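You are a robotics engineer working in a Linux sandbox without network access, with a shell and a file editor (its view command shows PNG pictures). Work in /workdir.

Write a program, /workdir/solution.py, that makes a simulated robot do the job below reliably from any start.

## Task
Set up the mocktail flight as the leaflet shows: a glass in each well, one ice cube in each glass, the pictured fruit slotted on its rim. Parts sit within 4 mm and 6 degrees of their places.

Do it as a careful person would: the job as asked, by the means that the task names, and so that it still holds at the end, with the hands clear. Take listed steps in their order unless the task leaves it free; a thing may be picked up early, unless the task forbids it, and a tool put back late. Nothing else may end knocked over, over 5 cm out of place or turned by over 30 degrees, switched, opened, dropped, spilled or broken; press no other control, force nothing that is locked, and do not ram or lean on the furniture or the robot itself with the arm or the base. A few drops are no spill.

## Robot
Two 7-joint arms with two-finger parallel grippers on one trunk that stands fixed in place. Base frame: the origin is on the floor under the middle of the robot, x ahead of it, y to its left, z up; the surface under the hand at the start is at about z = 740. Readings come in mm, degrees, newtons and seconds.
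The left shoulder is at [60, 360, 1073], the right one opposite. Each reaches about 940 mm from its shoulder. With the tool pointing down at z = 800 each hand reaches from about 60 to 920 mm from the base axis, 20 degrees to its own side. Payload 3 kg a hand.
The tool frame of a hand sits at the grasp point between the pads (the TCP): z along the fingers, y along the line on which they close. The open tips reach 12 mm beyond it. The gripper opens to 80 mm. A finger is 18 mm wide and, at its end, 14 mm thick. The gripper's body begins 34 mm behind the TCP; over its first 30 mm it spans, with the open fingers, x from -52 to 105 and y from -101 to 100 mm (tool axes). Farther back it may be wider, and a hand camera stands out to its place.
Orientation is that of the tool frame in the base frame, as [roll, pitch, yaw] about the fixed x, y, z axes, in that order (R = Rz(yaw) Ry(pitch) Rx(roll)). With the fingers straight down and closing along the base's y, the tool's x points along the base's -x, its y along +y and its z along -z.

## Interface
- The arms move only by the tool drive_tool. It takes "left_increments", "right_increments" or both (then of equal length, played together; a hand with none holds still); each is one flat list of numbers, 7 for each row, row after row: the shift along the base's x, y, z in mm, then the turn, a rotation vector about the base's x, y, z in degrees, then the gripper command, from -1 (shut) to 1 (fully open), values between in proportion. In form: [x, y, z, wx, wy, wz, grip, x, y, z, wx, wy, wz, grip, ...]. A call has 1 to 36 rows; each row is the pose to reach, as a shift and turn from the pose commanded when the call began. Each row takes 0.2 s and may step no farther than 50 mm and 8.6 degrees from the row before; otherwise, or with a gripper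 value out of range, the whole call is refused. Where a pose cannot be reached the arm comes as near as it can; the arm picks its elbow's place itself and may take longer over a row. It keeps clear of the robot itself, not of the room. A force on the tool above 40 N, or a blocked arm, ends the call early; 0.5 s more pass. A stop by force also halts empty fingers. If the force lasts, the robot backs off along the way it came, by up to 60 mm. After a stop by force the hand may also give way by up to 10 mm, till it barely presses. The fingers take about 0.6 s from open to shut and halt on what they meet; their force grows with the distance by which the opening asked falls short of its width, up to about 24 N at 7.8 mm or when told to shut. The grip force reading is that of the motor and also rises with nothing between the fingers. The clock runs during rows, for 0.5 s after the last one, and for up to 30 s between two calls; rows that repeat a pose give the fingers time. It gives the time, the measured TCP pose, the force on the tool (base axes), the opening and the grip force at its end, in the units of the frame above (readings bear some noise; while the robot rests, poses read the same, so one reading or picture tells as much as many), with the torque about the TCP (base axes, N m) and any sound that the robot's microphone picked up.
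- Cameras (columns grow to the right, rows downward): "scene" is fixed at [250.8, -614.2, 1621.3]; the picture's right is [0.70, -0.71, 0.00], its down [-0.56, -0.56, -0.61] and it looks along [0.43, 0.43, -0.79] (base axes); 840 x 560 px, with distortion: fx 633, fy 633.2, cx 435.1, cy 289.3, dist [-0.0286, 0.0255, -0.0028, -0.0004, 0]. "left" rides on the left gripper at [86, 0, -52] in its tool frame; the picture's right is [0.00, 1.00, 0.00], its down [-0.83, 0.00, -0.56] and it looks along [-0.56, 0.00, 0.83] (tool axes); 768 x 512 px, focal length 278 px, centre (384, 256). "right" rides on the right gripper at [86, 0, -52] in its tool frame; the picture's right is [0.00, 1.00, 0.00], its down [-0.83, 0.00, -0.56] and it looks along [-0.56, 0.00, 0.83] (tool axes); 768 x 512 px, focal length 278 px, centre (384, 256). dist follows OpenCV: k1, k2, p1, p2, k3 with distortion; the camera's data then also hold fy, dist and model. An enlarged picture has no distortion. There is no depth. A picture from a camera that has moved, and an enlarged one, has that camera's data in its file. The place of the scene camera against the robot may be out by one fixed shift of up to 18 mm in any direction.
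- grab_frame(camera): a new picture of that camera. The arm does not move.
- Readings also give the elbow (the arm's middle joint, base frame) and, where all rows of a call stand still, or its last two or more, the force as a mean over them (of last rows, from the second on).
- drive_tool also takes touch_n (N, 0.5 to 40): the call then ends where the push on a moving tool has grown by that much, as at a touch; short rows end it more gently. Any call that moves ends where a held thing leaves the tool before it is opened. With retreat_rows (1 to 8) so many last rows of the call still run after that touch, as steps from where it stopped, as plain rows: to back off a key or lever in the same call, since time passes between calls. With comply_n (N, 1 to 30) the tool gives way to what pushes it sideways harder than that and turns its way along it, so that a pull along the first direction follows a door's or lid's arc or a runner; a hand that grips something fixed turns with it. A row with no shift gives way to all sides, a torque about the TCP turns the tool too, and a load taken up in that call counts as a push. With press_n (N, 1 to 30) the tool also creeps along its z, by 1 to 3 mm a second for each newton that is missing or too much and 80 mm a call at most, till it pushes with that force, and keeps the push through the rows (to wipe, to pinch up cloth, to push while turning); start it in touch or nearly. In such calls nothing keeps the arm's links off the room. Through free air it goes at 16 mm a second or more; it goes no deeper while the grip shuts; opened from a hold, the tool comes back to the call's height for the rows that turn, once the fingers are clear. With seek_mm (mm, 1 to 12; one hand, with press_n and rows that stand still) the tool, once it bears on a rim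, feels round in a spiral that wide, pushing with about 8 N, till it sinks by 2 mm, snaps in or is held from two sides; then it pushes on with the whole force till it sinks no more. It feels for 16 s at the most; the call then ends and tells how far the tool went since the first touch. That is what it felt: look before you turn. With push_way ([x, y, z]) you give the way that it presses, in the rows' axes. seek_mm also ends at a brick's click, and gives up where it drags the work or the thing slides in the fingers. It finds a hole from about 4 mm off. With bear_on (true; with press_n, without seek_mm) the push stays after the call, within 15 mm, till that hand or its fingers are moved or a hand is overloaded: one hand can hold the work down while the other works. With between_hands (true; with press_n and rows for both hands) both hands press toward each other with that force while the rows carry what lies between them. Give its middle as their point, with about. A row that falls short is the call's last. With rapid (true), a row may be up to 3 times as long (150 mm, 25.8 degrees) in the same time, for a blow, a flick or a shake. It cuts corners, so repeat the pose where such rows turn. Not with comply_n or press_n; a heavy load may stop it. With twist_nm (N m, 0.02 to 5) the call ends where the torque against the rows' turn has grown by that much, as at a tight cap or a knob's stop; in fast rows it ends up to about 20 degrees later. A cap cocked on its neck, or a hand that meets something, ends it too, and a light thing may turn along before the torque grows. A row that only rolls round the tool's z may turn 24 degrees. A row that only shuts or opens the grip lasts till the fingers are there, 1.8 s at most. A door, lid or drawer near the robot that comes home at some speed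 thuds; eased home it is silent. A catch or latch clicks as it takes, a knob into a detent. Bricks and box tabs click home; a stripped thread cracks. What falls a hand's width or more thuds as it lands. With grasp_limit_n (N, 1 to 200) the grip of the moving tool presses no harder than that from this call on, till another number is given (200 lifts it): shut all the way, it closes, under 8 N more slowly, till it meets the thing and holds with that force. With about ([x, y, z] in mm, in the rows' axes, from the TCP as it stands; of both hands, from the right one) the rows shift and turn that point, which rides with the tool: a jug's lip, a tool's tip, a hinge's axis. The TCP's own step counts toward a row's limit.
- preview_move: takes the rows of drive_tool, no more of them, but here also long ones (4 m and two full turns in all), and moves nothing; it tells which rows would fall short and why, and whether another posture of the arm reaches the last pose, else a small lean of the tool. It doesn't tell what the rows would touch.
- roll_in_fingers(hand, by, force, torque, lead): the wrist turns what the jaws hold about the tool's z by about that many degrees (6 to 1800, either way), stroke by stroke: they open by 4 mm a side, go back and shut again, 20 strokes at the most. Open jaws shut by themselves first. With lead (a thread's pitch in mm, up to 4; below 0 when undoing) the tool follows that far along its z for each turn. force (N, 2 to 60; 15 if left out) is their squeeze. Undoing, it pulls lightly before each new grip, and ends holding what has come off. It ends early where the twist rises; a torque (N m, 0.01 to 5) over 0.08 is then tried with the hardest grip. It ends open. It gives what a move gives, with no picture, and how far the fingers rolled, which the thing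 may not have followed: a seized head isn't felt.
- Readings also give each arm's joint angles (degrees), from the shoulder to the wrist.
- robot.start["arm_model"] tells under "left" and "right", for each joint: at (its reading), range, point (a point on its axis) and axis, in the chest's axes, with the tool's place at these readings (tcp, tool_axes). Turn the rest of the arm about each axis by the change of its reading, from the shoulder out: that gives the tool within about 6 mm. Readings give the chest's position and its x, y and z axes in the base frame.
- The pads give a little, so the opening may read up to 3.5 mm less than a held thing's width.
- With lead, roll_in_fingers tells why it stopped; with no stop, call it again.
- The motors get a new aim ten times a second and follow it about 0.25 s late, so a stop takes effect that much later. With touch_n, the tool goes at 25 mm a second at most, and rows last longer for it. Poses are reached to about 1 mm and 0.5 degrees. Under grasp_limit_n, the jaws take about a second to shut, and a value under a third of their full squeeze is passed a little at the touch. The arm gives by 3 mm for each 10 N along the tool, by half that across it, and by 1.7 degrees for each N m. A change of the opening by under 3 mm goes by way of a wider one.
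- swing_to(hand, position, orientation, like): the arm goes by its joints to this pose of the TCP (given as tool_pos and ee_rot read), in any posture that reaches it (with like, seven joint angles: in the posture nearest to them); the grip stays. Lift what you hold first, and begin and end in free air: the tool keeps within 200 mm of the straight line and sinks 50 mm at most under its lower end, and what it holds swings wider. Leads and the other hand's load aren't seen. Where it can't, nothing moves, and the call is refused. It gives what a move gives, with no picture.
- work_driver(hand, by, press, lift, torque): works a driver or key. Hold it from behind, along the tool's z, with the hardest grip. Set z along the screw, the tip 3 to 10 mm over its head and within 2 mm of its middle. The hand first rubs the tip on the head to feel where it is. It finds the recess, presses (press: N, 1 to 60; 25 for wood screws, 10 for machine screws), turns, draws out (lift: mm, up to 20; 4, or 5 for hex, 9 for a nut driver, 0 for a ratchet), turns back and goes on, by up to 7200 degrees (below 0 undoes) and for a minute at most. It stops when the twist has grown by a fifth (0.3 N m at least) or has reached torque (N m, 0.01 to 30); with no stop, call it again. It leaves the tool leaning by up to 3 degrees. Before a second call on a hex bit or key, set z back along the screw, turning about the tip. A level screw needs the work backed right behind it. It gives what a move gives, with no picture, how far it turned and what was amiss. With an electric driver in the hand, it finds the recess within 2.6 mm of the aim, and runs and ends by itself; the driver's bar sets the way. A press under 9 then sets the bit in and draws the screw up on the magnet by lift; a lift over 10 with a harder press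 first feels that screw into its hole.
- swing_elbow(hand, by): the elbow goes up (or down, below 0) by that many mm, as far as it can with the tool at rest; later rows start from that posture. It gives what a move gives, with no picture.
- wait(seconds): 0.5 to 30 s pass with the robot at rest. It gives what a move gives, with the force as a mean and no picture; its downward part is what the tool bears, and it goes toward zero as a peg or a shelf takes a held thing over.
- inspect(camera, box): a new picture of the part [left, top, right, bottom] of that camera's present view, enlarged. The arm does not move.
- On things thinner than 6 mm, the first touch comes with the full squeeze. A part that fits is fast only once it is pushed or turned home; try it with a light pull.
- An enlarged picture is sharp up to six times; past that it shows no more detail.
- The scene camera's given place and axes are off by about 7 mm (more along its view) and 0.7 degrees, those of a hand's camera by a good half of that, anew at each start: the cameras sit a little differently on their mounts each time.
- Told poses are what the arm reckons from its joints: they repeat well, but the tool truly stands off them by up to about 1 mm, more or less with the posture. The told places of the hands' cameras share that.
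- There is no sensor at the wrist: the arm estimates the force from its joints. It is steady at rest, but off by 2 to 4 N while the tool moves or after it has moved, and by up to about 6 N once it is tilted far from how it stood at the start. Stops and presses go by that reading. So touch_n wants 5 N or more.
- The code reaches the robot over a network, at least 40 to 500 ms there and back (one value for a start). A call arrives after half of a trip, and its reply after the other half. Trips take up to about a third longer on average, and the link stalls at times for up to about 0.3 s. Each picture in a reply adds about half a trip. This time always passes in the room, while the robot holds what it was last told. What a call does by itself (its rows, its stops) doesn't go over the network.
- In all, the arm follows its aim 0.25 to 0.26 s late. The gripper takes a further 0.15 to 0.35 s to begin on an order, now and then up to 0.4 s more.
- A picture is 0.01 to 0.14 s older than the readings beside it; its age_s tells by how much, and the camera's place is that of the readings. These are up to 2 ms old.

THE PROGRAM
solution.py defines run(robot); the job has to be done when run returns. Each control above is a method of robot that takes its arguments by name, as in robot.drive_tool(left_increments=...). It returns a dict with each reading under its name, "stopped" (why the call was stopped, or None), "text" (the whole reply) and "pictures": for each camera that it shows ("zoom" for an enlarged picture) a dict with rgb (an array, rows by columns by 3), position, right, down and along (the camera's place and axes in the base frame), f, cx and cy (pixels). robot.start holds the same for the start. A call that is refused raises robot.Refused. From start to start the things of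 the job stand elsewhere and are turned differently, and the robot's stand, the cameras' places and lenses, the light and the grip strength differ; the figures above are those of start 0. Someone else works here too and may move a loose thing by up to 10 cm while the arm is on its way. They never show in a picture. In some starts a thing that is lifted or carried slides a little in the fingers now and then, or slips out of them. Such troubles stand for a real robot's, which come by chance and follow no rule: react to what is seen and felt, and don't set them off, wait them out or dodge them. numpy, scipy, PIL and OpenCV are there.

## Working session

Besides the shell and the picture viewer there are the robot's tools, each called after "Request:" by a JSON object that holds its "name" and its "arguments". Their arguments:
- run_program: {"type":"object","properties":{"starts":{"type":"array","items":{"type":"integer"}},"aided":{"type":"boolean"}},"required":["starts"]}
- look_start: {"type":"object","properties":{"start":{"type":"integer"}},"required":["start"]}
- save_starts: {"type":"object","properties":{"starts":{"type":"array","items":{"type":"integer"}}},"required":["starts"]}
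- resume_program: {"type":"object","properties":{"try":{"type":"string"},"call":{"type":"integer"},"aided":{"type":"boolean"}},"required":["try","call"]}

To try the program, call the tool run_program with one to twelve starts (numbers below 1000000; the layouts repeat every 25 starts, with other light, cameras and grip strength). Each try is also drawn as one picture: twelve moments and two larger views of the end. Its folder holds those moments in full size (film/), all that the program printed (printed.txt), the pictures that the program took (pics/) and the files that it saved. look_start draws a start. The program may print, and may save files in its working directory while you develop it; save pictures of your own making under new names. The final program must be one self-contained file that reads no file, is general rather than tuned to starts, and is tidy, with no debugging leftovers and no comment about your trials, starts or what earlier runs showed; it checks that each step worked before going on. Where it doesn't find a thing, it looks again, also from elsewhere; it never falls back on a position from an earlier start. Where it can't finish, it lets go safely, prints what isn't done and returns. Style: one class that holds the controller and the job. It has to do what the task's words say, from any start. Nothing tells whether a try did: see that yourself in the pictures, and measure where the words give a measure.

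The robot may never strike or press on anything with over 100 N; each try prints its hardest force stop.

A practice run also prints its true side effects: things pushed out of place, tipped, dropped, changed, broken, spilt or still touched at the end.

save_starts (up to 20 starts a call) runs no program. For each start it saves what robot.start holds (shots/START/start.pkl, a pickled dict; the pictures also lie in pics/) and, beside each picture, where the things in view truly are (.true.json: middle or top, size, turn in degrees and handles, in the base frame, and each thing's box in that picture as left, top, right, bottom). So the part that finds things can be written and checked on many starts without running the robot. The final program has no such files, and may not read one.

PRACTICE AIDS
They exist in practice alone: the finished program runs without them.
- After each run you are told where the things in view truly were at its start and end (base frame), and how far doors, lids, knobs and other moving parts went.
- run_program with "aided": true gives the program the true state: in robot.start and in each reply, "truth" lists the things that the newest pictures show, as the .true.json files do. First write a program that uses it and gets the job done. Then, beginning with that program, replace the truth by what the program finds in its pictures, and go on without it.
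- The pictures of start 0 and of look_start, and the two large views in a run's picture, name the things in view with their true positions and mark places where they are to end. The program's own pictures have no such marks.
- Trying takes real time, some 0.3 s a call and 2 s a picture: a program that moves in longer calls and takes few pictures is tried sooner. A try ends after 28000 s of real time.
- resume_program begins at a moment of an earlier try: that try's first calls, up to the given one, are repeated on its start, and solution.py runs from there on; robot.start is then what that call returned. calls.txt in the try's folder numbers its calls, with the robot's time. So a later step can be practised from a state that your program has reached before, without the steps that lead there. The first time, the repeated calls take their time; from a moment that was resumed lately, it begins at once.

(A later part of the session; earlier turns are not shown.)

```bash
cd /workdir && cat dev/p2_see.py
```

```text
    # ---------------------------------------------------------------- pictures

    def make_view(self, hand, picture, tool, width):
        """A picture with its corrected camera and a mask of what the own hand leaves free."""
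        mount = self.mount[hand]
        view = Record(hand=hand, picture=picture, tool=tool, width=width, rgb=np.asarray(picture["rgb"], np.float32),
                      eye=to_world(tool, mount.pos), axes=(tool.rot @ mount.rot).T,
                      f=picture["f"], centre=np.array([picture["cx"], picture["cy"]]) - 0.5)
        view = self.corrected(view, self.camera_fix[hand])
        view.free = np.pad(np.ones(np.subtract(view.rgb.shape[:2], 8), np.uint8), 4)
        palm_row = self.project(view, to_world(tool, [[20, 0, -34], [24, 0, -60]]))[:, 1].min()
        view.free[max(0, int(palm_row) - 4):] = 0
        for block in self.finger_blocks(width):
            view = self.without(view, to_world(tool, block))
        return view

    def remade(self, view):
        return self.make_view(view.hand, view.picture, view.tool, view.width)

    def balanced(self, view):
        """The view with its colour cast taken out, going by the table's blue top."""
        points = lattice(range(590, 900, 10), range(-560, 561, 10), (TABLE,))
        colours = sample(view.rgb, self.project(view, points[self.shown(view, points)])[None])[0]
        warmth = self.warmth(colours)
        blue = np.median(colours[warmth <= np.percentile(warmth, 40)], axis=0) + 1
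        return Record(**{**vars(view), "rgb": view.rgb * np.float32(TABLE_HUE) * blue[1] / blue})

    @staticmethod
    def whitened(view):
        """The view in greys that are the lighter the whiter a thing is, which sets ice off from all but glare."""
        red, green, blue = cv2.split(view.rgb)
        whiteness = 1.5 * cv2.min(cv2.min(red, green), blue) - 0.5 * cv2.max(cv2.max(red, green), blue)
        glare = cv2.erode(np.uint8(np.min(view.picture["rgb"], axis=-1) > 235), np.ones((9, 9)))
        return Record(**{**vars(view), "rgb": cv2.merge([np.maximum(whiteness, 0)] * 3), "free": view.free & (1 - glare)})

    @staticmethod
    def corrected(view, fix):
        return Record(**{**vars(view), "eye": view.eye + fix[:3] @ view.axes, "axes": turn(fix[3:]) @ view.axes})

    @staticmethod
    def unmasked(view):
        return Record(**{**vars(view), "free": np.ones_like(view.free)})

    def without(self, view, corners):
        """The view with the hull of these corners masked out."""
        hull = cv2.convexHull(np.round(self.project(view, corners)).astype(np.int32))
        free = cv2.polylines(cv2.fillConvexPoly(view.free.copy(), hull, 0), [hull], True, 0, 7)
        return Record(**{**vars(view), "free": free})

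    def look(self, hand, at=None, zoom=2.0):
        """A new view from the hand's camera, enlarged round a point if one is given."""
        if at is None:
            picture = self.robot.grab_frame(camera=hand)["pictures"][hand]
        else:
            mount = self.mount[hand]
            ray = to_local(mount, to_local(self.tool(hand), at))
            half = mount.size / 2 / zoom
            middle = np.clip(mount.size / 2 + mount.f * ray[:2] / ray[2], half, mount.size - half)
            box = [int(v) for v in (*(middle - half), *(middle + half))]
            picture = self.robot.inspect(camera=hand, box=box)["pictures"]["zoom"]
        return self.make_view(hand, picture, self.tool(hand), self.state[hand + "_grip_width"])

    @staticmethod
    def project(view, points):
        rays = (points - view.eye) @ view.axes.T
        return view.centre + view.f * rays[..., :2] / np.maximum(rays[..., 2:], 1.0)

    def shown(self, view, points):
        return sample(view.free, self.project(view, points)[None])[0] > 0

    def colour_at(self, view, points):
        return np.median(sample(view.rgb, self.project(view, points)[None])[0], axis=0)

    @staticmethod
    def plane(xs, ys, z, cell):
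        x, y = np.meshgrid(np.arange(*xs, cell), np.arange(*ys, cell), indexing="ij")
        return np.stack([x, y, np.full(x.shape, z)], -1)

    def mosaic(self, views, z):
        """The level plane z in colour, each cell from the view most nearly above it."""
        cells = self.plane(MAP_X, MAP_Y, z, MAP_CELL)
        image, nearest = np.zeros(cells.shape, np.float32), np.full(cells.shape[:2], np.inf)
        for view in views:
            pixels = self.project(view, cells)
            distance = np.linalg.norm((cells - view.eye)[..., :2], axis=-1)
            better = (sample(view.free, pixels) > 0) & (distance < nearest)
            image[better] = sample(cv2.GaussianBlur(view.rgb, (0, 0), 1.0), pixels)[better]
            nearest[better] = distance[better]
        return cells, image

    @staticmethod
    def warmth(rgb):
        return np.log((rgb[..., 0] + 5) / (rgb[..., 2] + 5))

    # ---------------------------------------------------------------- shapes

    @staticmethod
    def finger_blocks(width):
        blocks = []
        for side in (-1, 1):
            pad = lattice((-9, 9), (-0.5, 15), (-6, 12))
            shank = np.vstack([lattice((-10, 10), (7, 16), (-6,)), lattice((-11, 11), (14, 28), (-28, -36))])
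            blocks += [(block + [0, width / 2, 0]) * [1, side, 1] for block in (pad, shank)]
        return blocks

    @staticmethod
    def fruit_profile(kind):
        """The convex outline of a fruit in its middle plane."""
        fruit = FRUITS[kind]
        if fruit.wedge:
            across = np.linspace(-fruit.radius, fruit.radius, 11)
            top = [(0, y, 18 - 6 * (y / fruit.radius) ** 2) for y in across]
            return np.array([(0, -8.5, -30), *top, (0, 8.5, -30)])
        angles = np.radians(np.linspace(-168, 168, 29))
        return np.stack([0 * angles, fruit.radius * np.sin(angles), fruit.radius * np.cos(angles) - 3], 1)

    def corners(self, kind):
        """Points whose hull is the part."""
        if kind == "glass":
            return np.vstack([circle([0, 0, 0], GLASS_RADIUS + 0.5), circle([0, 0, -GLASS_HEIGHT], 24)])
        if kind == "cube":
            corner = CUBE_HALF + CUBE_ROUNDING * (unit(lattice((0, 1), (0, 1), (0, 1))[1:]) - 1)
            return np.vstack([corner * signs for signs in lattice((-1, 1), (-1, 1), (-1, 1))])
        return np.vstack([self.fruit_profile(kind) + [side * FRUIT_HALF_THICKNESS, 0, 0] for side in (-1, 1)])

    @staticmethod
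    def silhouette(corners, eye):
        along = unit(corners.mean(0) - eye)
        right = unit(np.cross(along, [0.31, 0.83, 0.17]))
        rays = (corners - eye) @ np.array([right, np.cross(along, right), along]).T
        flat = (1000 * rays[:, :2] / rays[:, 2:]).astype(np.float32)
        return corners[cv2.convexHull(flat, clockwise=True, returnPoints=False)[:, 0]]

    @staticmethod
    def averted(rows, eye):
        """Those points of a top edge whose wall is turned away from the eye, so that the edge is sharp."""
        outward = np.cross(rows[:, 3:6], UP)
        return rows[((rows[:, :3] - eye) * outward).sum(1) > -5]

    def edges_of(self, thing, view):
        """The edges that a thing shows in a view, in the thing's frame."""
        kind, eye = thing.kind, to_local(thing, view.eye)
        if kind == "glass" and is_fallen(thing):
            wall = np.vstack([circle([0, 0, z], radius) for radius, z in GLASS_PROFILE])
            return curve(self.silhouette(wall, eye), ANY, 3)
        if kind == "glass":
            inner, outer = (circle([0, 0, 0], radius, 40) for radius in RIM_RADII)
            return np.vstack([curve(inner, LIGHTER, 4), curve(outer, DARKER, 4)])
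        if kind == "cube":
            return curve(self.silhouette(self.corners(kind), eye), LIGHTER, 1.5)
        if kind == "board":
            x, y = BOARD_HALF
            rows = [self.averted(curve([(-x, -y, 0), (x, -y, 0), (x, y, 0), (-x, y, 0)], WARMER, 9), eye)]
            for well in range(6):
                hole = circle([WELL_PITCH * (well - 2.5), WELL_Y, 0], WELL_RADIUS, 24)
                rows.append(self.averted(curve(hole[::-1], (0.8, 0.5, 0.2), 6), eye))
            round_pictures = ((0, 14.4, (0, 0.8, 0.6)), (2, 14.9, (0, 1, 0)),
                              (3, 14.5, (-0.6, 0.8, 0)), (4, 14.6, (0, 0.7, 0.7)))
            for well, radius, tint in round_pictures:
                rows.append(curve(circle([WELL_PITCH * (well - 2.5), PICTURE_Y, 0.7], radius, 24), tint, 6))
            return np.vstack(rows)
        if kind == "rack":
            x, y = RACK_HALF
            top = FIN_TOP - RACK_TOP
            rows = [self.averted(curve([(-x, -y, 0), (x, -y, 0), (x, y, 0), (-x, y, 0)], (0.9, 0.3, -0.2), 4), eye)]
            for fin, side in product(FIN_YS, (-1.5, 1.5)):
                ends = [(-FIN_HALF, fin + side, top), (FIN_HALF, fin + side, top)]
                rows.append(self.averted(curve(ends if side < 0 else ends[::-1], ANY, 6, closed=False), eye))
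            return np.vstack(rows)
        outline = curve(self.silhouette(self.corners(kind), eye), ANY, 2)
        rows = [outline[(abs(outline[:, 1]) > 5) | (outline[:, 2] > 0)]]
        if abs(eye[0]) > 0.2 * np.linalg.norm(eye):
            face = [np.sign(eye[0]) * FRUIT_HALF_THICKNESS, 0, 0]
            mouth = self.fruit_profile(kind)[0, 2]
            slot = [(0, -4.6, mouth), (0, -2.1, mouth + 6), (0, -2.1, 0),
                    (0, 2.1, 0), (0, 2.1, mouth + 6), (0, 4.6, mouth)]
            rows.append(curve(np.add(slot, face), ANY, 2, closed=False))
        return np.vstack(rows)

    @staticmethod
    def pad_edges():
        """The edges of the black pads of the fully open fingers, in the tool frame."""
        lines = (((8.8, 49.3, 7), (8.8, 49.3, -5)), ((7, 47.75, -6), (-7, 47.75, -6)),
                 ((-8.8, 47.5, -5.4), (-8.8, 42.5, -5.4)), ((6.5, 42.5, 11.5), (6.5, 48.5, 11.5)))
        return np.vstack([curve(np.multiply(ends, [1, side, 1])[::-side], DARKER, 1.2, closed=False)
                          for ends in lines for side in (-1, 1)])

    # ---------------------------------------------------------------- fitting shapes to pictures

    def trace(self, view, frame, rows):
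        """Where edge rows fall in the picture, and the direction there toward their outside."""
        pixels = self.project(view, to_world(frame, rows[:, :3]))
        along = unit(self.project(view, to_world(frame, rows[:, :3] + 0.3 * rows[:, 3:6])) - pixels)
        return pixels, np.stack([-along[:, 1], along[:, 0]], 1)

    @staticmethod
    def contrast(change, tints):
        return np.where(tints.any(-1), (change * tints).sum(-1), np.linalg.norm(change, axis=-1))

    def find_edges(self, view, frame, rows, reach):
        """For each edge row, the best edge in the picture within reach (mm) across it."""
        pixels, outward = self.trace(view, frame, rows)
        scale = view.f / np.median((to_world(frame, rows[:, :3]) - view.eye) @ view.axes[2])
        span = max(1.5, reach * scale)
        steps = np.arange(-np.ceil(span) - 2, np.ceil(span) + 2.1, 0.5)
        lines = pixels[:, None] + outward[:, None] * steps[:, None]
        along = outward[:, None, ::-1] * [1, -1]
        profiles = sum(sample(view.rgb, lines + k * along) for k in (-1.5, 0, 1.5)) / 3
        change = -10 * gaussian_filter1d(profiles, 2, axis=1, order=1)
        strength = self.contrast(change, rows[:, None, 6:])
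        peaks = (strength >= np.roll(strength, 1, 1)) & (strength >= np.roll(strength, -1, 1))
        merit = np.where(peaks & (abs(steps) <= span), strength * np.exp(-0.7 * (steps / span) ** 2), 0)
        best = np.clip(merit.argmax(1), 1, len(steps) - 2)
        before, top, after = (strength[np.arange(len(best)), best + k] for k in (-1, 0, 1))
        offset = steps[best] + 0.25 * np.clip((before - after) / (before - 2 * top + after - 1e-6), -1, 1)
        seen = sample(view.free, pixels[None])[0] > 0
        sharp = seen & (merit.max(1) > 0) & (top > 7)
        return Record(pixels=pixels + outward * offset[:, None], outward=outward, span=span, scale=scale, seen=seen, sharp=sharp,
                      close=sharp & (abs(offset) < max(1.1, 0.7 * scale)))

    def align(self, scene, start, spread, reach):
        """Parameters for which scene(parameters), a list of view, frame and edge rows, meets the pictures' edges."""
        found = [self.find_edges(*sight, reach) for sight in scene(start)]

        def gaps(parameters):
            return np.concatenate([
                ((self.project(view, to_world(frame, rows[:, :3])) - edges.pixels) * edges.outward).sum(1)[edges.sharp]
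                for (view, frame, rows), edges in zip(scene(parameters), found)])

        gap = gaps(start)
        slopes = np.stack([(gaps(start + 0.01 * way) - gap) / 0.01 for way in np.eye(len(start))], 1)
        tolerance = np.concatenate([np.full(edges.sharp.sum(), edges.span / 4) for edges in found])
        trust = np.concatenate([np.full(edges.sharp.sum(), 12 / len(edges.sharp) / max(0.3, 0.15 * edges.scale) ** 2)
                                for edges in found])
        step = np.zeros(len(start))
        for slack in (4, 2, 1, 1, 1):
            weighted = slopes.T * trust / (1 + ((gap + slopes @ step) / (slack * tolerance)) ** 2)
            step = -np.linalg.solve(weighted @ slopes + np.diag(spread ** -2), weighted @ gap + start * spread ** -2)
        return start + step

    @staticmethod
    def blurred(view, blur):
        """The view prepared for a search that tolerates errors of so many pixels."""
        return Record(**{**vars(view), "rgb": cv2.GaussianBlur(view.rgb, (0, 0), 0.6 * blur), "blur": blur})

    def search(self, view, frame, rows, shifts):
        """Edge contrast of a shape in a blurred view, for each of many shifts."""
        outward = self.trace(view, frame, rows)[1] * 1.2 * view.blur
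        pixels = self.project(view, to_world(frame, rows[:, :3]) + shifts[:, None])
        change = sample(view.rgb, pixels - outward) - sample(view.rgb, pixels + outward)
        seen = sample(view.free, pixels) > 0
        return (np.tanh(self.contrast(change, rows[:, 6:]) / 45) * seen).sum(1) / np.maximum(seen.sum(1), len(rows) / 3)

    def fit(self, view, thing, within=0.0, yaws=(0,), spread=(20, 20, 0.01, 0.01, 0.01, 20), squash=1.0):
        """The thing where the view shows it, with the share of its edges that were found as its quality.

        It is sought so far round and at these turns; spread tells how freely it may shift and turn from there.
        """
        def edges_shown(pose):
            return self.edges_of(pose, view) * [1, squash, 1, 1, squash, 1, 1, 1, 1]

        if thing.kind == "cube":
            view = self.whitened(view)
        if within:
            step = max(1.0, within / 14)
            shifts = lattice(*[np.arange(-within, within + 0.1, step)] * 2, (0,))
            soft = self.blurred(view, max(1.2, 0.7 * step * view.f / np.linalg.norm(thing.pos - view.eye)))
            trials = []
            for yaw in yaws:
                trial = Record(kind=thing.kind, pos=thing.pos, rot=yawed(yaw) @ thing.rot)
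                merit = self.search(soft, trial, edges_shown(trial), shifts)
                trial.pos, trial.merit = thing.pos + shifts[merit.argmax()], merit.max()
                trials.append(trial)
            thing = max(trials, key=lambda trial: trial.merit)

        def posed(change):
            return Record(kind=thing.kind, pos=thing.pos + change[:3], rot=turn(change[3:]) @ thing.rot, well=None)

        change = np.zeros(6)
        for reach in (2.2, 1.4, 0.8):
            rows = edges_shown(posed(change))
            change = self.align(lambda c: [(view, posed(c), rows)], change, np.array(spread, float), reach)
        result = posed(change)
        edges = self.find_edges(view, result, rows, 1.1)
        result.seen = edges.seen.mean()
        result.quality = edges.close.sum() / max(edges.seen.sum(), 20)
        return result

    # ---------------------------------------------------------------- finding things

    def find_rectangle(self, cells, likeness, half, kind):
        """The rectangle of this size that is most like on the inside and least on the outside of each side."""
        size = int(np.hypot(*likeness.shape))
        a, b = (int(round(h / MAP_CELL)) for h in half)
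        best = None
        for yaw in np.arange(0, 180, 1.5):
            warp = cv2.getRotationMatrix2D((likeness.shape[1] / 2, likeness.shape[0] / 2), -yaw, 1)
            warp[:, 2] += (size - np.array(likeness.shape[::-1])) / 2
            turned = cv2.warpAffine(likeness.astype(np.float32), warp, (size, size))
            sides = []
            for axis, reach, band in ((0, a, cv2.blur(turned, (2 * b - 9, 3))), (1, b, cv2.blur(turned, (3, 2 * a - 9)))):
                step = np.roll(band, 2, axis) - np.roll(band, -2, axis)
                sides += [np.roll(step, -reach, axis), -np.roll(step, reach, axis)]
            merit = (sum(sides) + np.minimum(sides[0], sides[1]) + np.minimum(sides[2], sides[3])) / 6
            _, top, _, spot = cv2.minMaxLoc(merit)
            if best is None or top > best.quality:
                column, row = cv2.invertAffineTransform(warp) @ [*spot, 1]
                best = thing_at(kind, cells[0, 0] + MAP_CELL * np.array([row, column, 0]), wrap(yaw, 180))
                best.quality = top
        return best

    def calibrate_on_pads(self, view):
        """A first correction of a hand's camera, from where it sees its own finger pads."""
        shifts = lattice(np.arange(-13, 13.1), np.arange(-13, 13.1), np.arange(-21, 21.1, 1.5))
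        merit = self.search(self.blurred(self.unmasked(view), 3.0), view.tool, self.pad_edges(), -shifts @ view.axes)
        self.camera_fix[view.hand] = self.camera_fix[view.hand] + [*shifts[merit.argmax()], 0, 0, 0]

    def calibrate_on_board(self, views, pad_views):
        """Corrects both cameras and the board's pose together, from the pads and the board's edges."""
        first = {hand: 3 + 6 * k for k, hand in enumerate(SIDE)}
        sights = [(view, self.edges_of(self.board, view)) for view in views]
        pads, pad_views = self.pad_edges(), [self.unmasked(view) for view in pad_views]

        def board(p):
            return thing_at("board", self.board.pos + [p[0], p[1], 0], yaw_of(self.board.rot) + p[2])

        def scene(p):
            def fixed(view):
                return self.corrected(view, p[first[view.hand]:][:6])
            return ([(fixed(view), board(p), rows) for view, rows in sights]
                    + [(fixed(view), view.tool, pads) for view in pad_views])

        p = np.zeros(15)
        for reach in (5, 3, 2, 1, 0.7):
            p = self.align(scene, p, np.array([20, 20, 5] + [5, 5, 5, 0.5, 0.5, 0.5] * 2), reach)
        self.board = board(p)
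        for hand in SIDE:
            self.camera_fix[hand] = self.camera_fix[hand] + p[first[hand]:][:6]

    def best_fit(self, views, thing, **options):
        """The best fit among the views that show the thing most fully and squarely, marked down if no other agrees."""
        def merit(view):
            rows = self.edges_of(thing, view)
            return self.shown(view, to_world(thing, rows[:, :3])).mean() - apart(view.eye, thing.pos) / 1500

        fits = []
        for view in sorted(views, key=merit)[::-1][:4]:
            fits.append(self.fit(view, thing, **options))
            best = max(fits, key=lambda fit: fit.quality + 0.3 * fit.seen)
            if len(fits) > 1 and best.quality < 0.5:
                break
        second = max((fit.quality for fit in fits if fit is not best and apart(fit.pos, best.pos) < 4), default=0.3)
        best.quality = (2 * best.quality + second) / 3
        return best

    def find_board(self, views):
        cells, image = self.mosaic(views, BOARD_TOP)
        rough = self.find_rectangle(cells, np.clip((self.warmth(image) - 0.2) / 0.3, 0, 1), BOARD_HALF, "board")
        ways = [thing_at("board", rough.pos, yaw_of(rough.rot) + half_turn) for half_turn in (0, 180)]
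        if self.placed:
            ways = [max(ways, key=lambda way: way.rot[:, 0] @ self.board.rot[:, 0])]
        board = max((self.best_fit(views, way, within=6, yaws=(-1, 0, 1)) for way in ways), key=lambda b: b.quality)
        return board if rough.quality > 0.25 and board.quality > 0.35 else None

    def find_furnishings(self, views):
        """Notes the table's outline, the rack, the tray and the leaflet."""
        cells, image = self.mosaic(views, RACK_TOP)
        warmth, light = self.warmth(image), image.mean(-1)
        inner = (abs(cells[..., 0] - 780) < 200) & (abs(cells[..., 1]) < 450) & (light > 0)
        cloth = np.percentile(warmth[inner], 30)
        blue = cv2.morphologyEx(np.uint8((warmth < cloth + 0.14) & (light > 0)), cv2.MORPH_OPEN, np.ones((7, 7)))
        rows, columns = (np.flatnonzero(blue.mean(axis) > 0.2)[[0, -1]] for axis in (1, 0))
        self.table = cells[rows, columns, :2]
        on_table = self.edge_room(cells) > 6
        beside_board = (abs(to_local(self.board, cells)[..., :2]) > np.add(BOARD_HALF, 6)).any(-1)
        bare = np.clip((warmth - cloth - 0.08) / 0.2, 0, 1) * on_table * beside_board
        shade = np.log((image[..., 0] + 5) / np.median(image[..., 0][blue > 0]))

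        rough = self.find_rectangle(cells, bare * np.clip(shade / 0.3 + 0.3, 0, 1), RACK_HALF, "rack")
        rack = self.best_fit(views, rough, within=6, yaws=(-2, -1, 0, 1, 2))
        if rough.quality > 0.25 and rack.quality > 0.35:
            self.rack = rack

        behind = cells[..., 0] > self.board.pos[0] + 40
        paper = cv2.morphologyEx(((bare > 0.6) & (shade > 0.35) & behind).astype(np.uint8), cv2.MORPH_OPEN, np.ones((5, 5)))
        count, labels, stats, _ = cv2.connectedComponentsWithStats(cv2.dilate(paper, np.ones((3, 3))))
        if count > 1 and stats[1:, cv2.CC_STAT_WIDTH].max() > 60:
            sheet = labels == 1 + stats[1:, cv2.CC_STAT_AREA].argmax()
            columns = np.flatnonzero(sheet.any(0))
            front = cells[sheet[:, columns].argmax(0), columns]
            middle = front[len(front) // 4:-(len(front) // 4)]
            line = np.polyfit(middle[:, 1], middle[:, 0], 1)
            foot = front[abs(np.polyval(line, front[:, 1]) - front[:, 0]) < 12]
            if len(foot) > 40:
                self.leaflet = thing_at("leaflet", foot.mean(0), -np.degrees(np.arctan(line[0])))
                self.leaflet.half_width = apart(foot[0], foot[-1]) / 2 + 4

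        metal = np.clip((warmth - cloth - 0.08) / 0.1, 0, 1) * on_table * beside_board
        if self.rack:
            metal *= (abs(to_local(self.rack, cells)[..., :2]) > np.add(RACK_HALF, 6)).any(-1)
        if self.leaflet:
            metal *= to_local(self.leaflet, cells)[..., 0] < -10
        tray = self.find_rectangle(cells, metal, TRAY_HALF, "tray")
        if tray.quality > 0.2:
            self.tray = tray

    def spots(self, view, z, channel, radii, merit_of, least):
        """Places on the plane z where the picture, read at these radii all round, has the sought look."""
        reach = 1.3 * (view.eye[2] - z)
        cells = self.plane(view.eye[0] + np.array([-0.7, 0.8]) * reach, view.eye[1] + np.array([-1, 1]) * reach, z, 1.0)
        pixels = self.project(view, cells)
        image = np.log(sample(cv2.GaussianBlur(channel, (0, 0), 0.6), pixels) + 12)
        image[sample(view.free, pixels) == 0] = np.nan
        merit = np.zeros(image.shape)
        for direction in circle([0, 0, 0], 1, 24)[:, :2]:
            rings = [np.roll(image, tuple(-np.round(direction * radius).astype(int)), (0, 1)) for radius in radii]
            merit += np.nan_to_num(np.clip(merit_of(*rings), -0.3, 1)) / 24
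        return cells[(merit > least) & (merit == maximum_filter(merit, 21))]

    @staticmethod
    def distinct(things, gap):
        kept = []
        for thing in sorted(things, key=lambda t: -t.quality):
            if all(apart(thing.pos, other.pos) > gap for other in kept):
                kept.append(thing)
        return kept

    def edge_room(self, points):
        """How far points lie inside the table's edge."""
        return np.minimum(points[..., :2] - self.table[0], self.table[1] - points[..., :2]).min(-1)

    def ground(self, point):
        """Height of the surface on which a thing at this place lies."""
        for base, half, z in ((self.board, BOARD_HALF, BOARD_TOP), (self.rack, RACK_HALF, RACK_TOP),
                              (self.tray, TRAY_HALF, TRAY_FLOOR)):
            if base and (abs(to_local(base, point)[:2]) < half).all():
                return z
        return TABLE

    @staticmethod
    def waist(kind):
        """The point of a fallen part across which the fingers take it."""
        return UP * (-12 if kind == "glass" else 12 if FRUITS[kind].wedge else -3)

    def resting(self, kind, point, rot):
        """A part with its waist over this point, resting on what is there."""
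        pos = at_height(point - rot @ self.waist(kind), self.ground(point) - (self.corners(kind) @ rot[2]).min())
        return Record(kind=kind, pos=pos, rot=rot, quality=0.0, well=None)

    def find_glasses(self, views):
        """The glasses that stand on the table, or on the board beside its wells, by their dark rims."""
        def rim_merit(inside, rim, outside):
            return (np.minimum(inside, outside) - rim) / 0.2

        rough = [thing_at("glass", spot) for view in views for z in (TABLE, BOARD_TOP)[:1 + ("glass" in self.astray)]
                 for spot in self.spots(view, z + GLASS_HEIGHT, view.rgb.mean(-1), (20.5, 24, 27.5), rim_merit, 0.4)
                 if self.edge_room(spot) > 0 and abs(self.ground(spot) - z) < 10]
        fits = [self.best_fit(views, glass, within=4) for glass in self.distinct(rough, 5)]
        return self.distinct([glass for glass in fits if glass.quality > 0.6], 45)

    def is_icy(self, view, cube):
        colour = self.colour_at(view, to_world(cube, lattice((-6, 0, 6), (-6, 0, 6), (8,))))
        return colour.min() > 0.68 * colour.max() and colour.min() > 60

    def find_cubes(self, views):
        """The cubes that lie in the open, as small white patches."""
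        def patch_merit(middle, inside, outside):
            return (np.minimum(middle, inside) - outside) / 0.7

        rough = []
        for view in views:
            whiteness = cv2.GaussianBlur(view.rgb.min(-1), (0, 0), 1.5)
            rough += [thing_at("cube", at_height(spot, self.ground(spot) + CUBE_HALF[2]))
                      for spot in self.spots(view, TABLE + 13, whiteness, (0, 7, 21), patch_merit, 0.33)
                      if self.edge_room(spot) > -10 and self.is_icy(view, thing_at("cube", spot - 3 * UP))]
        fits = [self.best_fit(views, cube, within=7, yaws=range(-45, 45, 10)) for cube in self.distinct(rough, 7)]
        return self.distinct([cube for cube in fits if cube.quality > 0.87], 20)

    def fruit_likeness(self, view, fruit, shifts):
        """How well the colours of peel and flesh suit this fruit, for each shift of it; not a number where hidden."""
        profile = self.fruit_profile(fruit.kind)
        top = profile[(abs(profile[:, 1]) < 17) & (profile[:, 2] > 0)]
        eye = unit(to_local(fruit, view.eye))
        face = [np.sign(eye[0]) * FRUIT_HALF_THICKNESS, 0, 0]
        patches = ((np.vstack([top + [x, 0, 0] for x in (-2, 2)]), FRUITS[fruit.kind].peel, eye[2] > 0.5),
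                   (np.vstack([top * share + face for share in (0.3, 0.55)]), FRUITS[fruit.kind].flesh, abs(eye[0]) > 0.4))
        likeness = []
        for points, colour, faces_eye in patches:
            pixels = self.project(view, to_world(fruit, points) + shifts[:, None])
            match = self.colour_match(sample(view.rgb, pixels), colour).mean(1)
            likeness.append(np.where(faces_eye & (sample(view.free, pixels) > 0).all(1), match, np.nan))
        return likeness

    @staticmethod
    def colour_match(rgb, colour):
        """Near one where the hue is that of the colour, with leeway in brightness and saturation."""
        off = cv2.cvtColor(np.float32(rgb) / 255, cv2.COLOR_RGB2HSV) - colour
        leeway = 25 if colour[0] > 70 else 13
        return np.exp(-(wrap(off[..., 0], 360) / leeway) ** 2 - (off[..., 1] / 0.3) ** 2 - (off[..., 2] / 0.45) ** 2)

    def find_fruits(self, views):
        """The fruit on the rack's fins, by their colours and outlines."""
        if not self.rack:
            return []
        shifts = np.outer(np.arange(-FIN_HALF, FIN_HALF + 1), self.rack.rot[:, 0])
        found = []
        for kind, y in product(filter(self.wanted, FRUITS), FIN_YS):
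            fruit = thing_at(kind, at_height(to_world(self.rack, [0, y, 0]), FIN_TOP), yaw_of(self.rack.rot))
            looks = np.array([self.fruit_likeness(view, fruit, shifts)
                              for view in views if apart(view.eye, fruit.pos) < 380])
            merit = ((np.nansum(looks, 0) + 0.1) / (np.isfinite(looks).sum(0) + 0.3)).prod(0)
            for peak in np.flatnonzero((merit > 0.06) & (merit == maximum_filter(merit, 15))):
                fit = self.best_fit(views, thing_at(kind, fruit.pos + shifts[peak], yaw_of(fruit.rot)), within=4)
                if fit.quality > 0.55:
                    found.append((merit[peak] * fit.quality ** 2, fit))
        fruits = []
        for _, fit in sorted(found, key=lambda pair: -pair[0]):
            if all(fit.kind != other.kind and apart(fit.pos, other.pos) > 14 for other in fruits):
                fruits.append(fit)
        return fruits
```

```bash
cd /workdir && cat dev/p3_plan.py
```

```text
    # ---------------------------------------------------------------- planning

    @staticmethod
    def body_points():
        """Points on the hand behind its fingers, in the tool's frame."""
        blocks = (((-19, 19), (-102, 102), (-48, -34), 7), ((-23, 23), (-102, 102), (-100, -55), 9),
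                  ((-52, -31), (-18, 18), (-82, -47), 6), ((20, 64), (-24, 24), (-95, -55), 10),
                  ((64, 110), (-24, 24), (-95, -38), 8), ((-45, 45), (-45, 45), (-207, -105), 15))
        points = []
        for *spans, spacing in blocks:
            block = lattice(*(np.linspace(a, b, round((b - a) / spacing) + 1) for a, b in spans))
            points.append(block[((block == block.min(0)) | (block == block.max(0))).any(1)])
        return np.vstack(points)

    @staticmethod
    def finger_points(opening):
        x, out, z, side = lattice((-9, -3, 3, 9), (0, 0.33, 0.67, 1), np.arange(12, -31, -6), (-1, 1)).T
        y = opening / 2 + 15 * out + np.interp(z, (-30, -6), (13, 0))
        return np.stack([x, side * y, z], 1)

    @staticmethod
    def wrist_points(hand, pos, rot):
        """Points under the wrist, which is wide on its inner side, for the postures that the arm may choose."""
        along = rot[:, 2]
        flange = pos - HAND_LENGTH * along
        across = unit(np.cross(flange - SHOULDER * [1, SIDE[hand], 1], along))
        balls = np.outer((0, -45, -90), SIDE[hand] * across) - WRIST_OFFSET * np.cross(along, across)
        balls = np.vstack([balls @ turn(SIDE[hand] * swing * along).T for swing in (-20, 10, 40, 70)])
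        underside = unit(np.vstack([-UP, circle(-UP, 0.6, 6), circle(-UP, 2.5, 10)]))
        return (flange + balls[:, None] + WRIST_RADIUS * underside).reshape(-1, 3)

    def well(self, index, z=WELL_FLOOR, along=0.0):
        return to_world(self.board, [WELL_PITCH * (index - 2.5) + along, WELL_Y, z - BOARD_TOP])

    def place_for(self, kind, index):
        """The part as the leaflet shows it at this well."""
        rim = WELL_FLOOR + GLASS_HEIGHT
        z = rim - GLASS_DEPTH + CUBE_HALF[2] if kind == "cube" else rim
        place = thing_at(kind, self.well(index, z, FRUIT_SEAT * (kind in FRUITS)), wrap(yaw_of(self.board.rot) + 90, 180))
        place.well = index
        return place

    def block_of(self, part):
        if part.kind == "glass" and lean_of(part.rot) < 15:
            return [*part.pos[:2], 0, 0, 0, GLASS_RADIUS + 0.5, part.pos[2]]
        level = thing_at(part.kind, part.pos, yaw_of(part.rot))
        corners = to_local(level, to_world(part, self.corners(part.kind)))
        low, high = corners.min(0), corners.max(0)
        return self.block_on(level, (low + high)[:2] / 2, (high - low)[:2] / 2, part.pos[2] + high[2])

    @staticmethod
    def block_on(frame, middle, half, top):
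        return [*to_world(frame, [*middle, 0])[:2], yaw_of(frame.rot), *half, 0, top]

    def board_blocks(self):
        return [self.block_on(self.board, (0, 0), BOARD_HALF, BOARD_TOP),
                self.block_on(self.board, (-BOARD_HALF[0] - HANDLE_HALF[0], 0), HANDLE_HALF, BOARD_TOP)]

    def furnishing_blocks(self):
        """Upright blocks round all but the board and the parts: x, y, yaw, two half sizes, rounding and top."""
        blocks = [[800, side * (max(side * self.table[:, 1]) + 230), 0, 600, 200, 0, 1500] for side in (-1, 1)]
        if self.rack:
            blocks.append(self.block_on(self.rack, (0, 0), RACK_HALF, RACK_TOP))
            blocks += [self.block_on(self.rack, (0, y), (FIN_HALF, 2), FIN_TOP) for y in FIN_YS]
        if self.tray:
            x, y = TRAY_HALF
            blocks.append(self.block_on(self.tray, (0, 0), TRAY_HALF, TABLE))
            for a, b in product((-1, 1), (-1, 1)):
                rim = (((x - 3, 0), (5, y - 14)), ((0, y - 3), (x - 14, 5)), ((x - 9, y - 9), (5, 5)))
                blocks += [self.block_on(self.tray, np.multiply(middle, (a, b)), half, TRAY_TOP) for middle, half in rim]
        if self.leaflet:
            blocks += [self.block_on(self.leaflet, (back + 100, 0), (100, self.leaflet.half_width), TABLE + height)
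                       for back, height in ((-4, 45), (22, 100), (54, 260))]
        return blocks

    def obstacles(self, but=None):
        parts = [part for part in self.loose if part is not but]
        parts += [self.place_for(*key) for key in self.placed if not (but and key == (but.kind, but.well))]
        return np.array(self.furnishing_blocks() + self.board_blocks() + [self.block_of(part) for part in parts])

    @staticmethod
    def room_beside(points, blocks):
        """Level distance of each point from each block, below zero over it."""
        dx, dy = (points[:, None, k] - blocks[:, k] for k in (0, 1))
        cos, sin = np.cos(np.radians(blocks[:, 2])), np.sin(np.radians(blocks[:, 2]))
        a, b = abs(cos * dx + sin * dy) - blocks[:, 3], abs(cos * dy - sin * dx) - blocks[:, 4]
        return np.hypot(np.maximum(a, 0), np.maximum(b, 0)) + np.minimum(np.maximum(a, b), 0) - blocks[:, 5]

    def clearance(self, points, blocks):
        beside, above = self.room_beside(points, blocks), points[:, 2:] - blocks[:, 6]
        return np.hypot(np.maximum(beside, 0), np.maximum(above, 0)).min(initial=99)

    def strain(self, hand, pos, rot):
        """Zero for a pose that the arm takes with ease, rising toward its limits, and infinite beyond them."""
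        arm = pos - SHOULDER * [1, SIDE[hand], 1]
        along = rot[:, 2]
        flange = arm - HAND_LENGTH * along
        wrist = flange - WRIST_OFFSET * unit(flange - flange @ along * along)
        span = np.linalg.norm(wrist)
        at_wrist = np.arccos(np.clip((FOREARM ** 2 + span ** 2 - UPPER_ARM ** 2) / (2 * FOREARM * span), -1, 1))
        bend = np.degrees(np.arccos(wrist @ along / span) - at_wrist) - FOREARM_KINK
        outward = SIDE[hand] * (self.winding(hand, rot) - np.degrees(np.arctan2(arm[1], arm[0])))
        sideways = abs(along @ unit(np.cross(UP, arm)))
        shares = np.array([(span - 685) / 27, (-19 - bend) / 10, (-12 - outward) / 10,
                           (outward - 30) / 170, (sideways - 0.3) / 0.27])
        return np.inf if shares.max() > 1 else 2 * (np.maximum(shares, 0) ** 2).sum()

    @staticmethod
    def width_of(kind):
        if kind in FRUITS:
            return 2 * FRUITS[kind].radius
        return {"glass": 2 * GLASS_RADIUS, "cube": 2 * CUBE_HALF[0], "web": WELL_PITCH - 2 * WELL_RADIUS}[kind]

    @staticmethod
    def fingertip_drop(rot, opening=0.0):
        return -(lattice((-9, 9), (-opening / 2 - 10, opening / 2 + 10), (12,)) @ rot[2]).min()

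    def ways_to_hold(self, part, purpose):
        """Heading, tilt, height of the tool over the part's origin, opening and drawback of each possible grip."""
        width, yaw = self.width_of(part.kind), wrap(yaw_of(part.rot), 180)
        for tilt in TILTS:
            drop = self.fingertip_drop(tool_rot(0, tilt))
            if part.kind == "glass":
                yield from ((heading, tilt, -4, width + 14, 0) for heading in range(-96, 97, 6))
            elif part.kind == "web":
                yield yaw, tilt, drop - 6.5, width + 16, 0
            elif part.kind in FRUITS:
                yield yaw, tilt, 15.5 if FRUITS[part.kind].wedge else 5, width + 12, 0
            elif purpose == "slide":
                if not 0 < tilt < 24:
                    yield from ((heading, tilt, CUBE_HALF[2] + drop, 6, 0) for heading in range(-120, 121, 10))
            else:
                slants, depths = ((0, -12, 12, -24, 24), (15, 7)) if purpose == "pick" else ((0,), (15,))
                for side, slant, depth in product(range(0, 360, 90), slants, depths):
                    rise, opening = CUBE_HALF[2] + drop - depth, width + 11 + abs(slant) / 3.3
                    yield yaw + side + slant, tilt, rise, opening, abs(slant) / 2 + (depth < 10) * (3 + tilt / 10)

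    def all_grips(self, part, blocks, purpose):
        """The grips for which a hand has room and reach where the part is, the cheapest first."""
        rim = WELL_FLOOR + GLASS_HEIGHT
        over_glass = part.well is not None and part.kind != "glass"
        near = blocks[(self.room_beside(part.pos[None], blocks)[0] < 200) & (blocks[:, 6] > (rim + 8) * over_glass)]
        grips = []
        for heading, tilt, rise, opening, drawback in self.ways_to_hold(part, purpose):
            rot, pos = tool_rot(heading, tilt), at_height(part.pos, rim + 17 if over_glass else part.pos[2] + rise)
            strains = {hand: max(self.strain(hand, pos, rot), self.strain(hand, at_height(pos, rim + 88), rot)) for hand in SIDE}
            if min(strains.values()) == np.inf:
                continue
            hand_room = self.clearance(np.vstack([self.body, self.finger_points(opening)]) @ rot.T + pos, near)
            for hand in (hand for hand in SIDE if strains[hand] < np.inf):
                room = min(hand_room, self.clearance(self.wrist_points(hand, pos, rot), blocks))
                cost = drawback + strains[hand] + (max(0, 11 - room) / 4) ** 2 + abs(tilt - 30) / 30
                if room > 2.5:
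                    grips.append(Record(hand=hand, heading=heading, tilt=tilt, rise=rise, opening=opening, cost=cost))
        return sorted(grips, key=lambda grip: grip.cost)

    def grips(self, part, blocks, purpose):
        """The best grip for each hand and tilt."""
        return {(grip.hand, grip.tilt): grip for grip in self.all_grips(part, blocks, purpose)[::-1]}

    def grip_to_turn(self, glass, angle):
        """A grip in which the glass can be turned in its well, and how much of the angle it allows."""
        grips = self.all_grips(glass, self.obstacles(but=glass), "pick")
        pairs = [(a, b) for a in grips for b in grips if (a.hand, a.tilt) == (b.hand, b.tilt)]
        if not pairs:
            raise RuntimeError("no hand has room to turn the glass")
        a, b = min(pairs, key=lambda pair: pair[0].cost + pair[1].cost + abs(pair[1].heading - pair[0].heading - angle) / 3)
        return a, np.clip(angle, b.heading - a.heading - 3, b.heading - a.heading + 3)

    @staticmethod
    def link(picks, puts):
        """The cheapest two grips, one to pick up and one to put down, that share hand and tilt."""
        legs = [Record(pick=picks[key], put=puts[key], cost=picks[key].cost + puts[key].cost) for key in picks if key in puts]
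        return min(legs, key=lambda leg: leg.cost, default=Record(cost=np.inf))

    def resting_places(self, part, blocks):
        """Free places where the part can stand for a while: on the table, or for a fruit on the rack."""
        if part.kind in FRUITS:
            places = [thing_at(part.kind, at_height(to_world(self.rack, [x, y, 0]), FIN_TOP), yaw_of(self.rack.rot))
                      for x in (-36, 0, 36) for y in FIN_YS if self.rack]
            return [place for place in places if all(apart(place.pos, other.pos) > 25 for other in self.loose)]
        spots = lattice(range(560, 821, 15), range(-330, 331, 15), (TABLE,))
        room = self.room_beside(spots, blocks).min(1) - self.width_of(part.kind) / 2
        merit = np.minimum(room, 55) - 0.25 * abs(spots[:, 1]) - 0.1 * abs(spots[:, 0] - 690)
        chosen = []
        for k in np.argsort(-merit):
            if room[k] > 16 and self.edge_room(spots[k]) > 50 and all(apart(spots[k], spot) > 44 for spot in chosen):
                chosen.append(spots[k])
        return [thing_at(part.kind, spot - UP * self.corners(part.kind)[:, 2].min()) for spot in chosen[:14]]

    def plan(self, parts, goal):
        """The part that is best taken to the goal, and its way there as pairs of leg and place."""
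        puts = self.grips(goal, self.obstacles(), "put")
        picks = [self.grips(part, self.obstacles(but=part), "pick") for part in parts]
        legs = [self.link(grips, puts) for grips in picks]
        plans = [Record(part=part, way=[(leg, goal)], cost=leg.cost) for part, leg in zip(parts, legs)]
        blocks = self.obstacles(but=parts[0] if len(parts) == 1 else None)
        for tried, rest in enumerate(self.resting_places(goal, blocks)):
            if min(plan.cost for plan in plans) < RELAY_COST + tried:
                break
            there = self.grips(rest, blocks, "put")
            onward = self.link(there, puts)
            for part, grips in zip(parts, picks):
                leg = self.link(grips, there)
                plans.append(Record(part=part, way=[(leg, rest), (onward, goal)], cost=leg.cost + onward.cost + RELAY_COST))
        return self.cheapest(plans)

    @staticmethod
    def cheapest(plans):
        best = min(plans, key=lambda plan: plan.cost, default=Record(cost=np.inf))
        if best.cost == np.inf:
            raise RuntimeError("no hand has room and reach for it")
        return best

    def passing_heights(self, poses, points_at, blocks, berth):
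        """For each pose of the tool, its least height at which the points that go with it pass over the blocks."""
        heights = []
        for pose in poses:
            points = points_at(pose)
            lifts = (blocks[:, 6] + 12 - points[:, 2:])[self.room_beside(points, blocks) < berth]
            heights.append(pose.pos[2] + lifts.max(initial=-np.inf))
        return np.array(heights)

    def low_path(self, hand, end):
        """Poses that carry the load no higher than need be, and round what is in the way rather than over it."""
        def load_at(pose):
            return to_world(pose, load)

        def arm_at(pose):
            return np.vstack([to_world(pose, self.body), self.wrist_points(hand, pose.pos, pose.rot)])

        start, held, blocks = self.aim[hand], self.held[hand], self.obstacles()
        load = np.vstack([to_world(held, self.corners(held.kind)), *self.finger_blocks(self.width_of(held.kind))])
        floor, middle = min(start.pos[2], end.pos[2]), self.line(hand, start, end, 1)
        ways = []
        for share, aside in product((0.25, 0.5, 0.75), (0, -40, 40, -80, 80, -130, 130)):
            via = middle[int(share * len(middle))]
            via = Record(pos=via.pos + aside * unit(np.cross(UP, end.pos - start.pos)), rot=via.rot)
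            poses = [start, *self.line(hand, start, via, 20), *self.line(hand, via, end, 20)]
            lifts = np.maximum(self.passing_heights(poses, load_at, blocks, 14) - floor, 0)
            risks = [(self.ground(pose.pos) > TABLE) + max(0, 60 - self.edge_room(pose.pos)) / 6
                     + min(self.strain(hand, pose.pos, pose.rot), 50) for pose in poses]
            length = apart(start.pos, via.pos) + apart(via.pos, end.pos)
            ways.append(Record(poses=poses, cost=length * np.mean(1 + lifts / 12 + risks)))
        poses = self.cheapest(ways).poses
        heights = np.maximum(self.passing_heights(poses, load_at, blocks, 14), self.passing_heights(poses, arm_at, blocks, 22))
        ramps = maximum_filter(heights, 3) - 20 * abs(np.subtract.outer(*[np.arange(len(poses))] * 2))
        stops = [Record(pos=at_height(pose.pos, z), rot=pose.rot) for pose, z in zip(poses, ramps.max(1, initial=floor))]
        return [pose for a, b in zip([start, *stops], [*stops, end]) for pose in self.line(hand, a, b, 22)]

    def is_near(self, part, points, gap):
        return self.clearance(points, np.array([self.block_of(part)])) < gap

    def plan_aside(self, parts, swept):
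        """The part that is best moved out of a space, and its way to a resting place."""
        plans = []
        for part in parts:
            blocks = self.obstacles(but=part)
            picks = self.grips(part, blocks, "pick")
            for rest in [rest for rest in self.resting_places(part, blocks) if not self.is_near(rest, swept, 15)][:4]:
                leg = self.link(picks, self.grips(rest, blocks, "put"))
                plans.append(Record(part=part, way=[(leg, rest)], cost=leg.cost))
        return self.cheapest(plans)

    def pick_cost(self, part, blocks):
        return min((grip.cost for grip in self.all_grips(part, blocks, "put")), default=np.inf)

    def plan_slide(self, cubes):
        """Where no cube can be gripped squarely and with ease: the one that is best slid to where it can, or None."""
        best = Record(cost=min(self.pick_cost(cube, self.obstacles(but=cube)) for cube in cubes), part=None)
        for cube in cubes if best.cost > 2.5 else ():
            blocks = self.obstacles(but=cube)
            higher = blocks[blocks[:, 6] > self.ground(cube.pos) + 1]
            touches = {(grip.hand, grip.heading, grip.tilt): grip for grip in self.all_grips(cube, blocks, "slide")}
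            for distance, direction in product((15, 30, 50, 75, 105, 140), circle([0, 0, 0], 1, 12)):
                place = Record(kind="cube", pos=cube.pos + distance * direction, rot=cube.rot, well=None)
                track = np.linspace(cube.pos, place.pos, distance // 5 + 1)[1:]
                swept = (track[:, None] + self.corners("cube") @ cube.rot.T).reshape(-1, 3)
                if (self.room_beside(swept, higher).min() < 0.5
                        or self.edge_room(place.pos) < min(40, self.edge_room(cube.pos) - 0.5)
                        or any(self.ground(point) != self.ground(cube.pos) for point in track)):
                    continue
                cost = SLIDE_COST + distance / 50
                cost += self.pick_cost(place, blocks) if cost < best.cost else 0
                for end in self.all_grips(place, blocks, "slide") if cost < best.cost else ():
                    start = touches.get((end.hand, end.heading, end.tilt))
                    if start and cost + max(start.cost, end.cost) / 3 < best.cost:
                        best = Record(part=cube, grip=start, place=place, cost=cost + max(start.cost, end.cost) / 3)
        return best if best.part else None

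    def plan_pull(self, pull):
        """The web by which the board is best pulled, the grip on it, and points of the space that arm and board sweep."""
        def swept_by(points):
            return np.vstack([points - [back, 0, 0] for back in np.linspace(0, pull, 4)])

        outline = to_world(self.board, lattice(np.linspace(-1, 1, 55), (-1, 1), (-1,)) * [*BOARD_HALF, 19])
        fixed = np.array(self.furnishing_blocks() + [self.block_of(part) for part in self.loose if part.kind in FRUITS])
        plans = []
        for between in (0.5, 1.5, 2.5, 3.5, 4.5):
            web = thing_at("web", self.well(between, BOARD_TOP), yaw_of(self.board.rot) + 90)
            for grip in self.all_grips(web, fixed, "pick"):
                pos, rot = web.pos + grip.rise * UP, tool_rot(grip.heading, grip.tilt)
                arm = swept_by(np.vstack([self.body @ rot.T + pos, self.wrist_points(grip.hand, pos, rot)]))
                swept = np.vstack([arm, swept_by(outline)])
                in_the_way = sum(self.is_near(part, swept, 5) for part in self.loose)
                if self.clearance(arm, fixed) > 2:
                    plans.append(Record(web=web, grip=grip, swept=swept, cost=grip.cost + 3 * abs(between - 2.5) + 2 * in_the_way))
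        return self.cheapest(plans)

    def reach_cost(self, pull):
        """The strain at the worst well, were the board so much nearer."""
        places = [self.place_for(kind, index) for index, fruit in enumerate(FRUITS) for kind in ("cube", fruit)]
        poses = [(at_height(place.pos, TABLE + 100) - [pull, 0, 0], tool_rot(yaw_of(place.rot), 38)) for place in places]
        return max(min(self.strain(hand, *pose) for hand in SIDE) for pose in poses)

    def pull_needed(self):
        """How far the board has to come toward the robot for every well to be in easy reach."""
        if self.reach_cost(0) < 1.6:
            return 0
        return next((pull for pull in range(15, 91, 3) if self.reach_cost(pull) < (1.0 if pull < 45 else np.inf)), 45)
```

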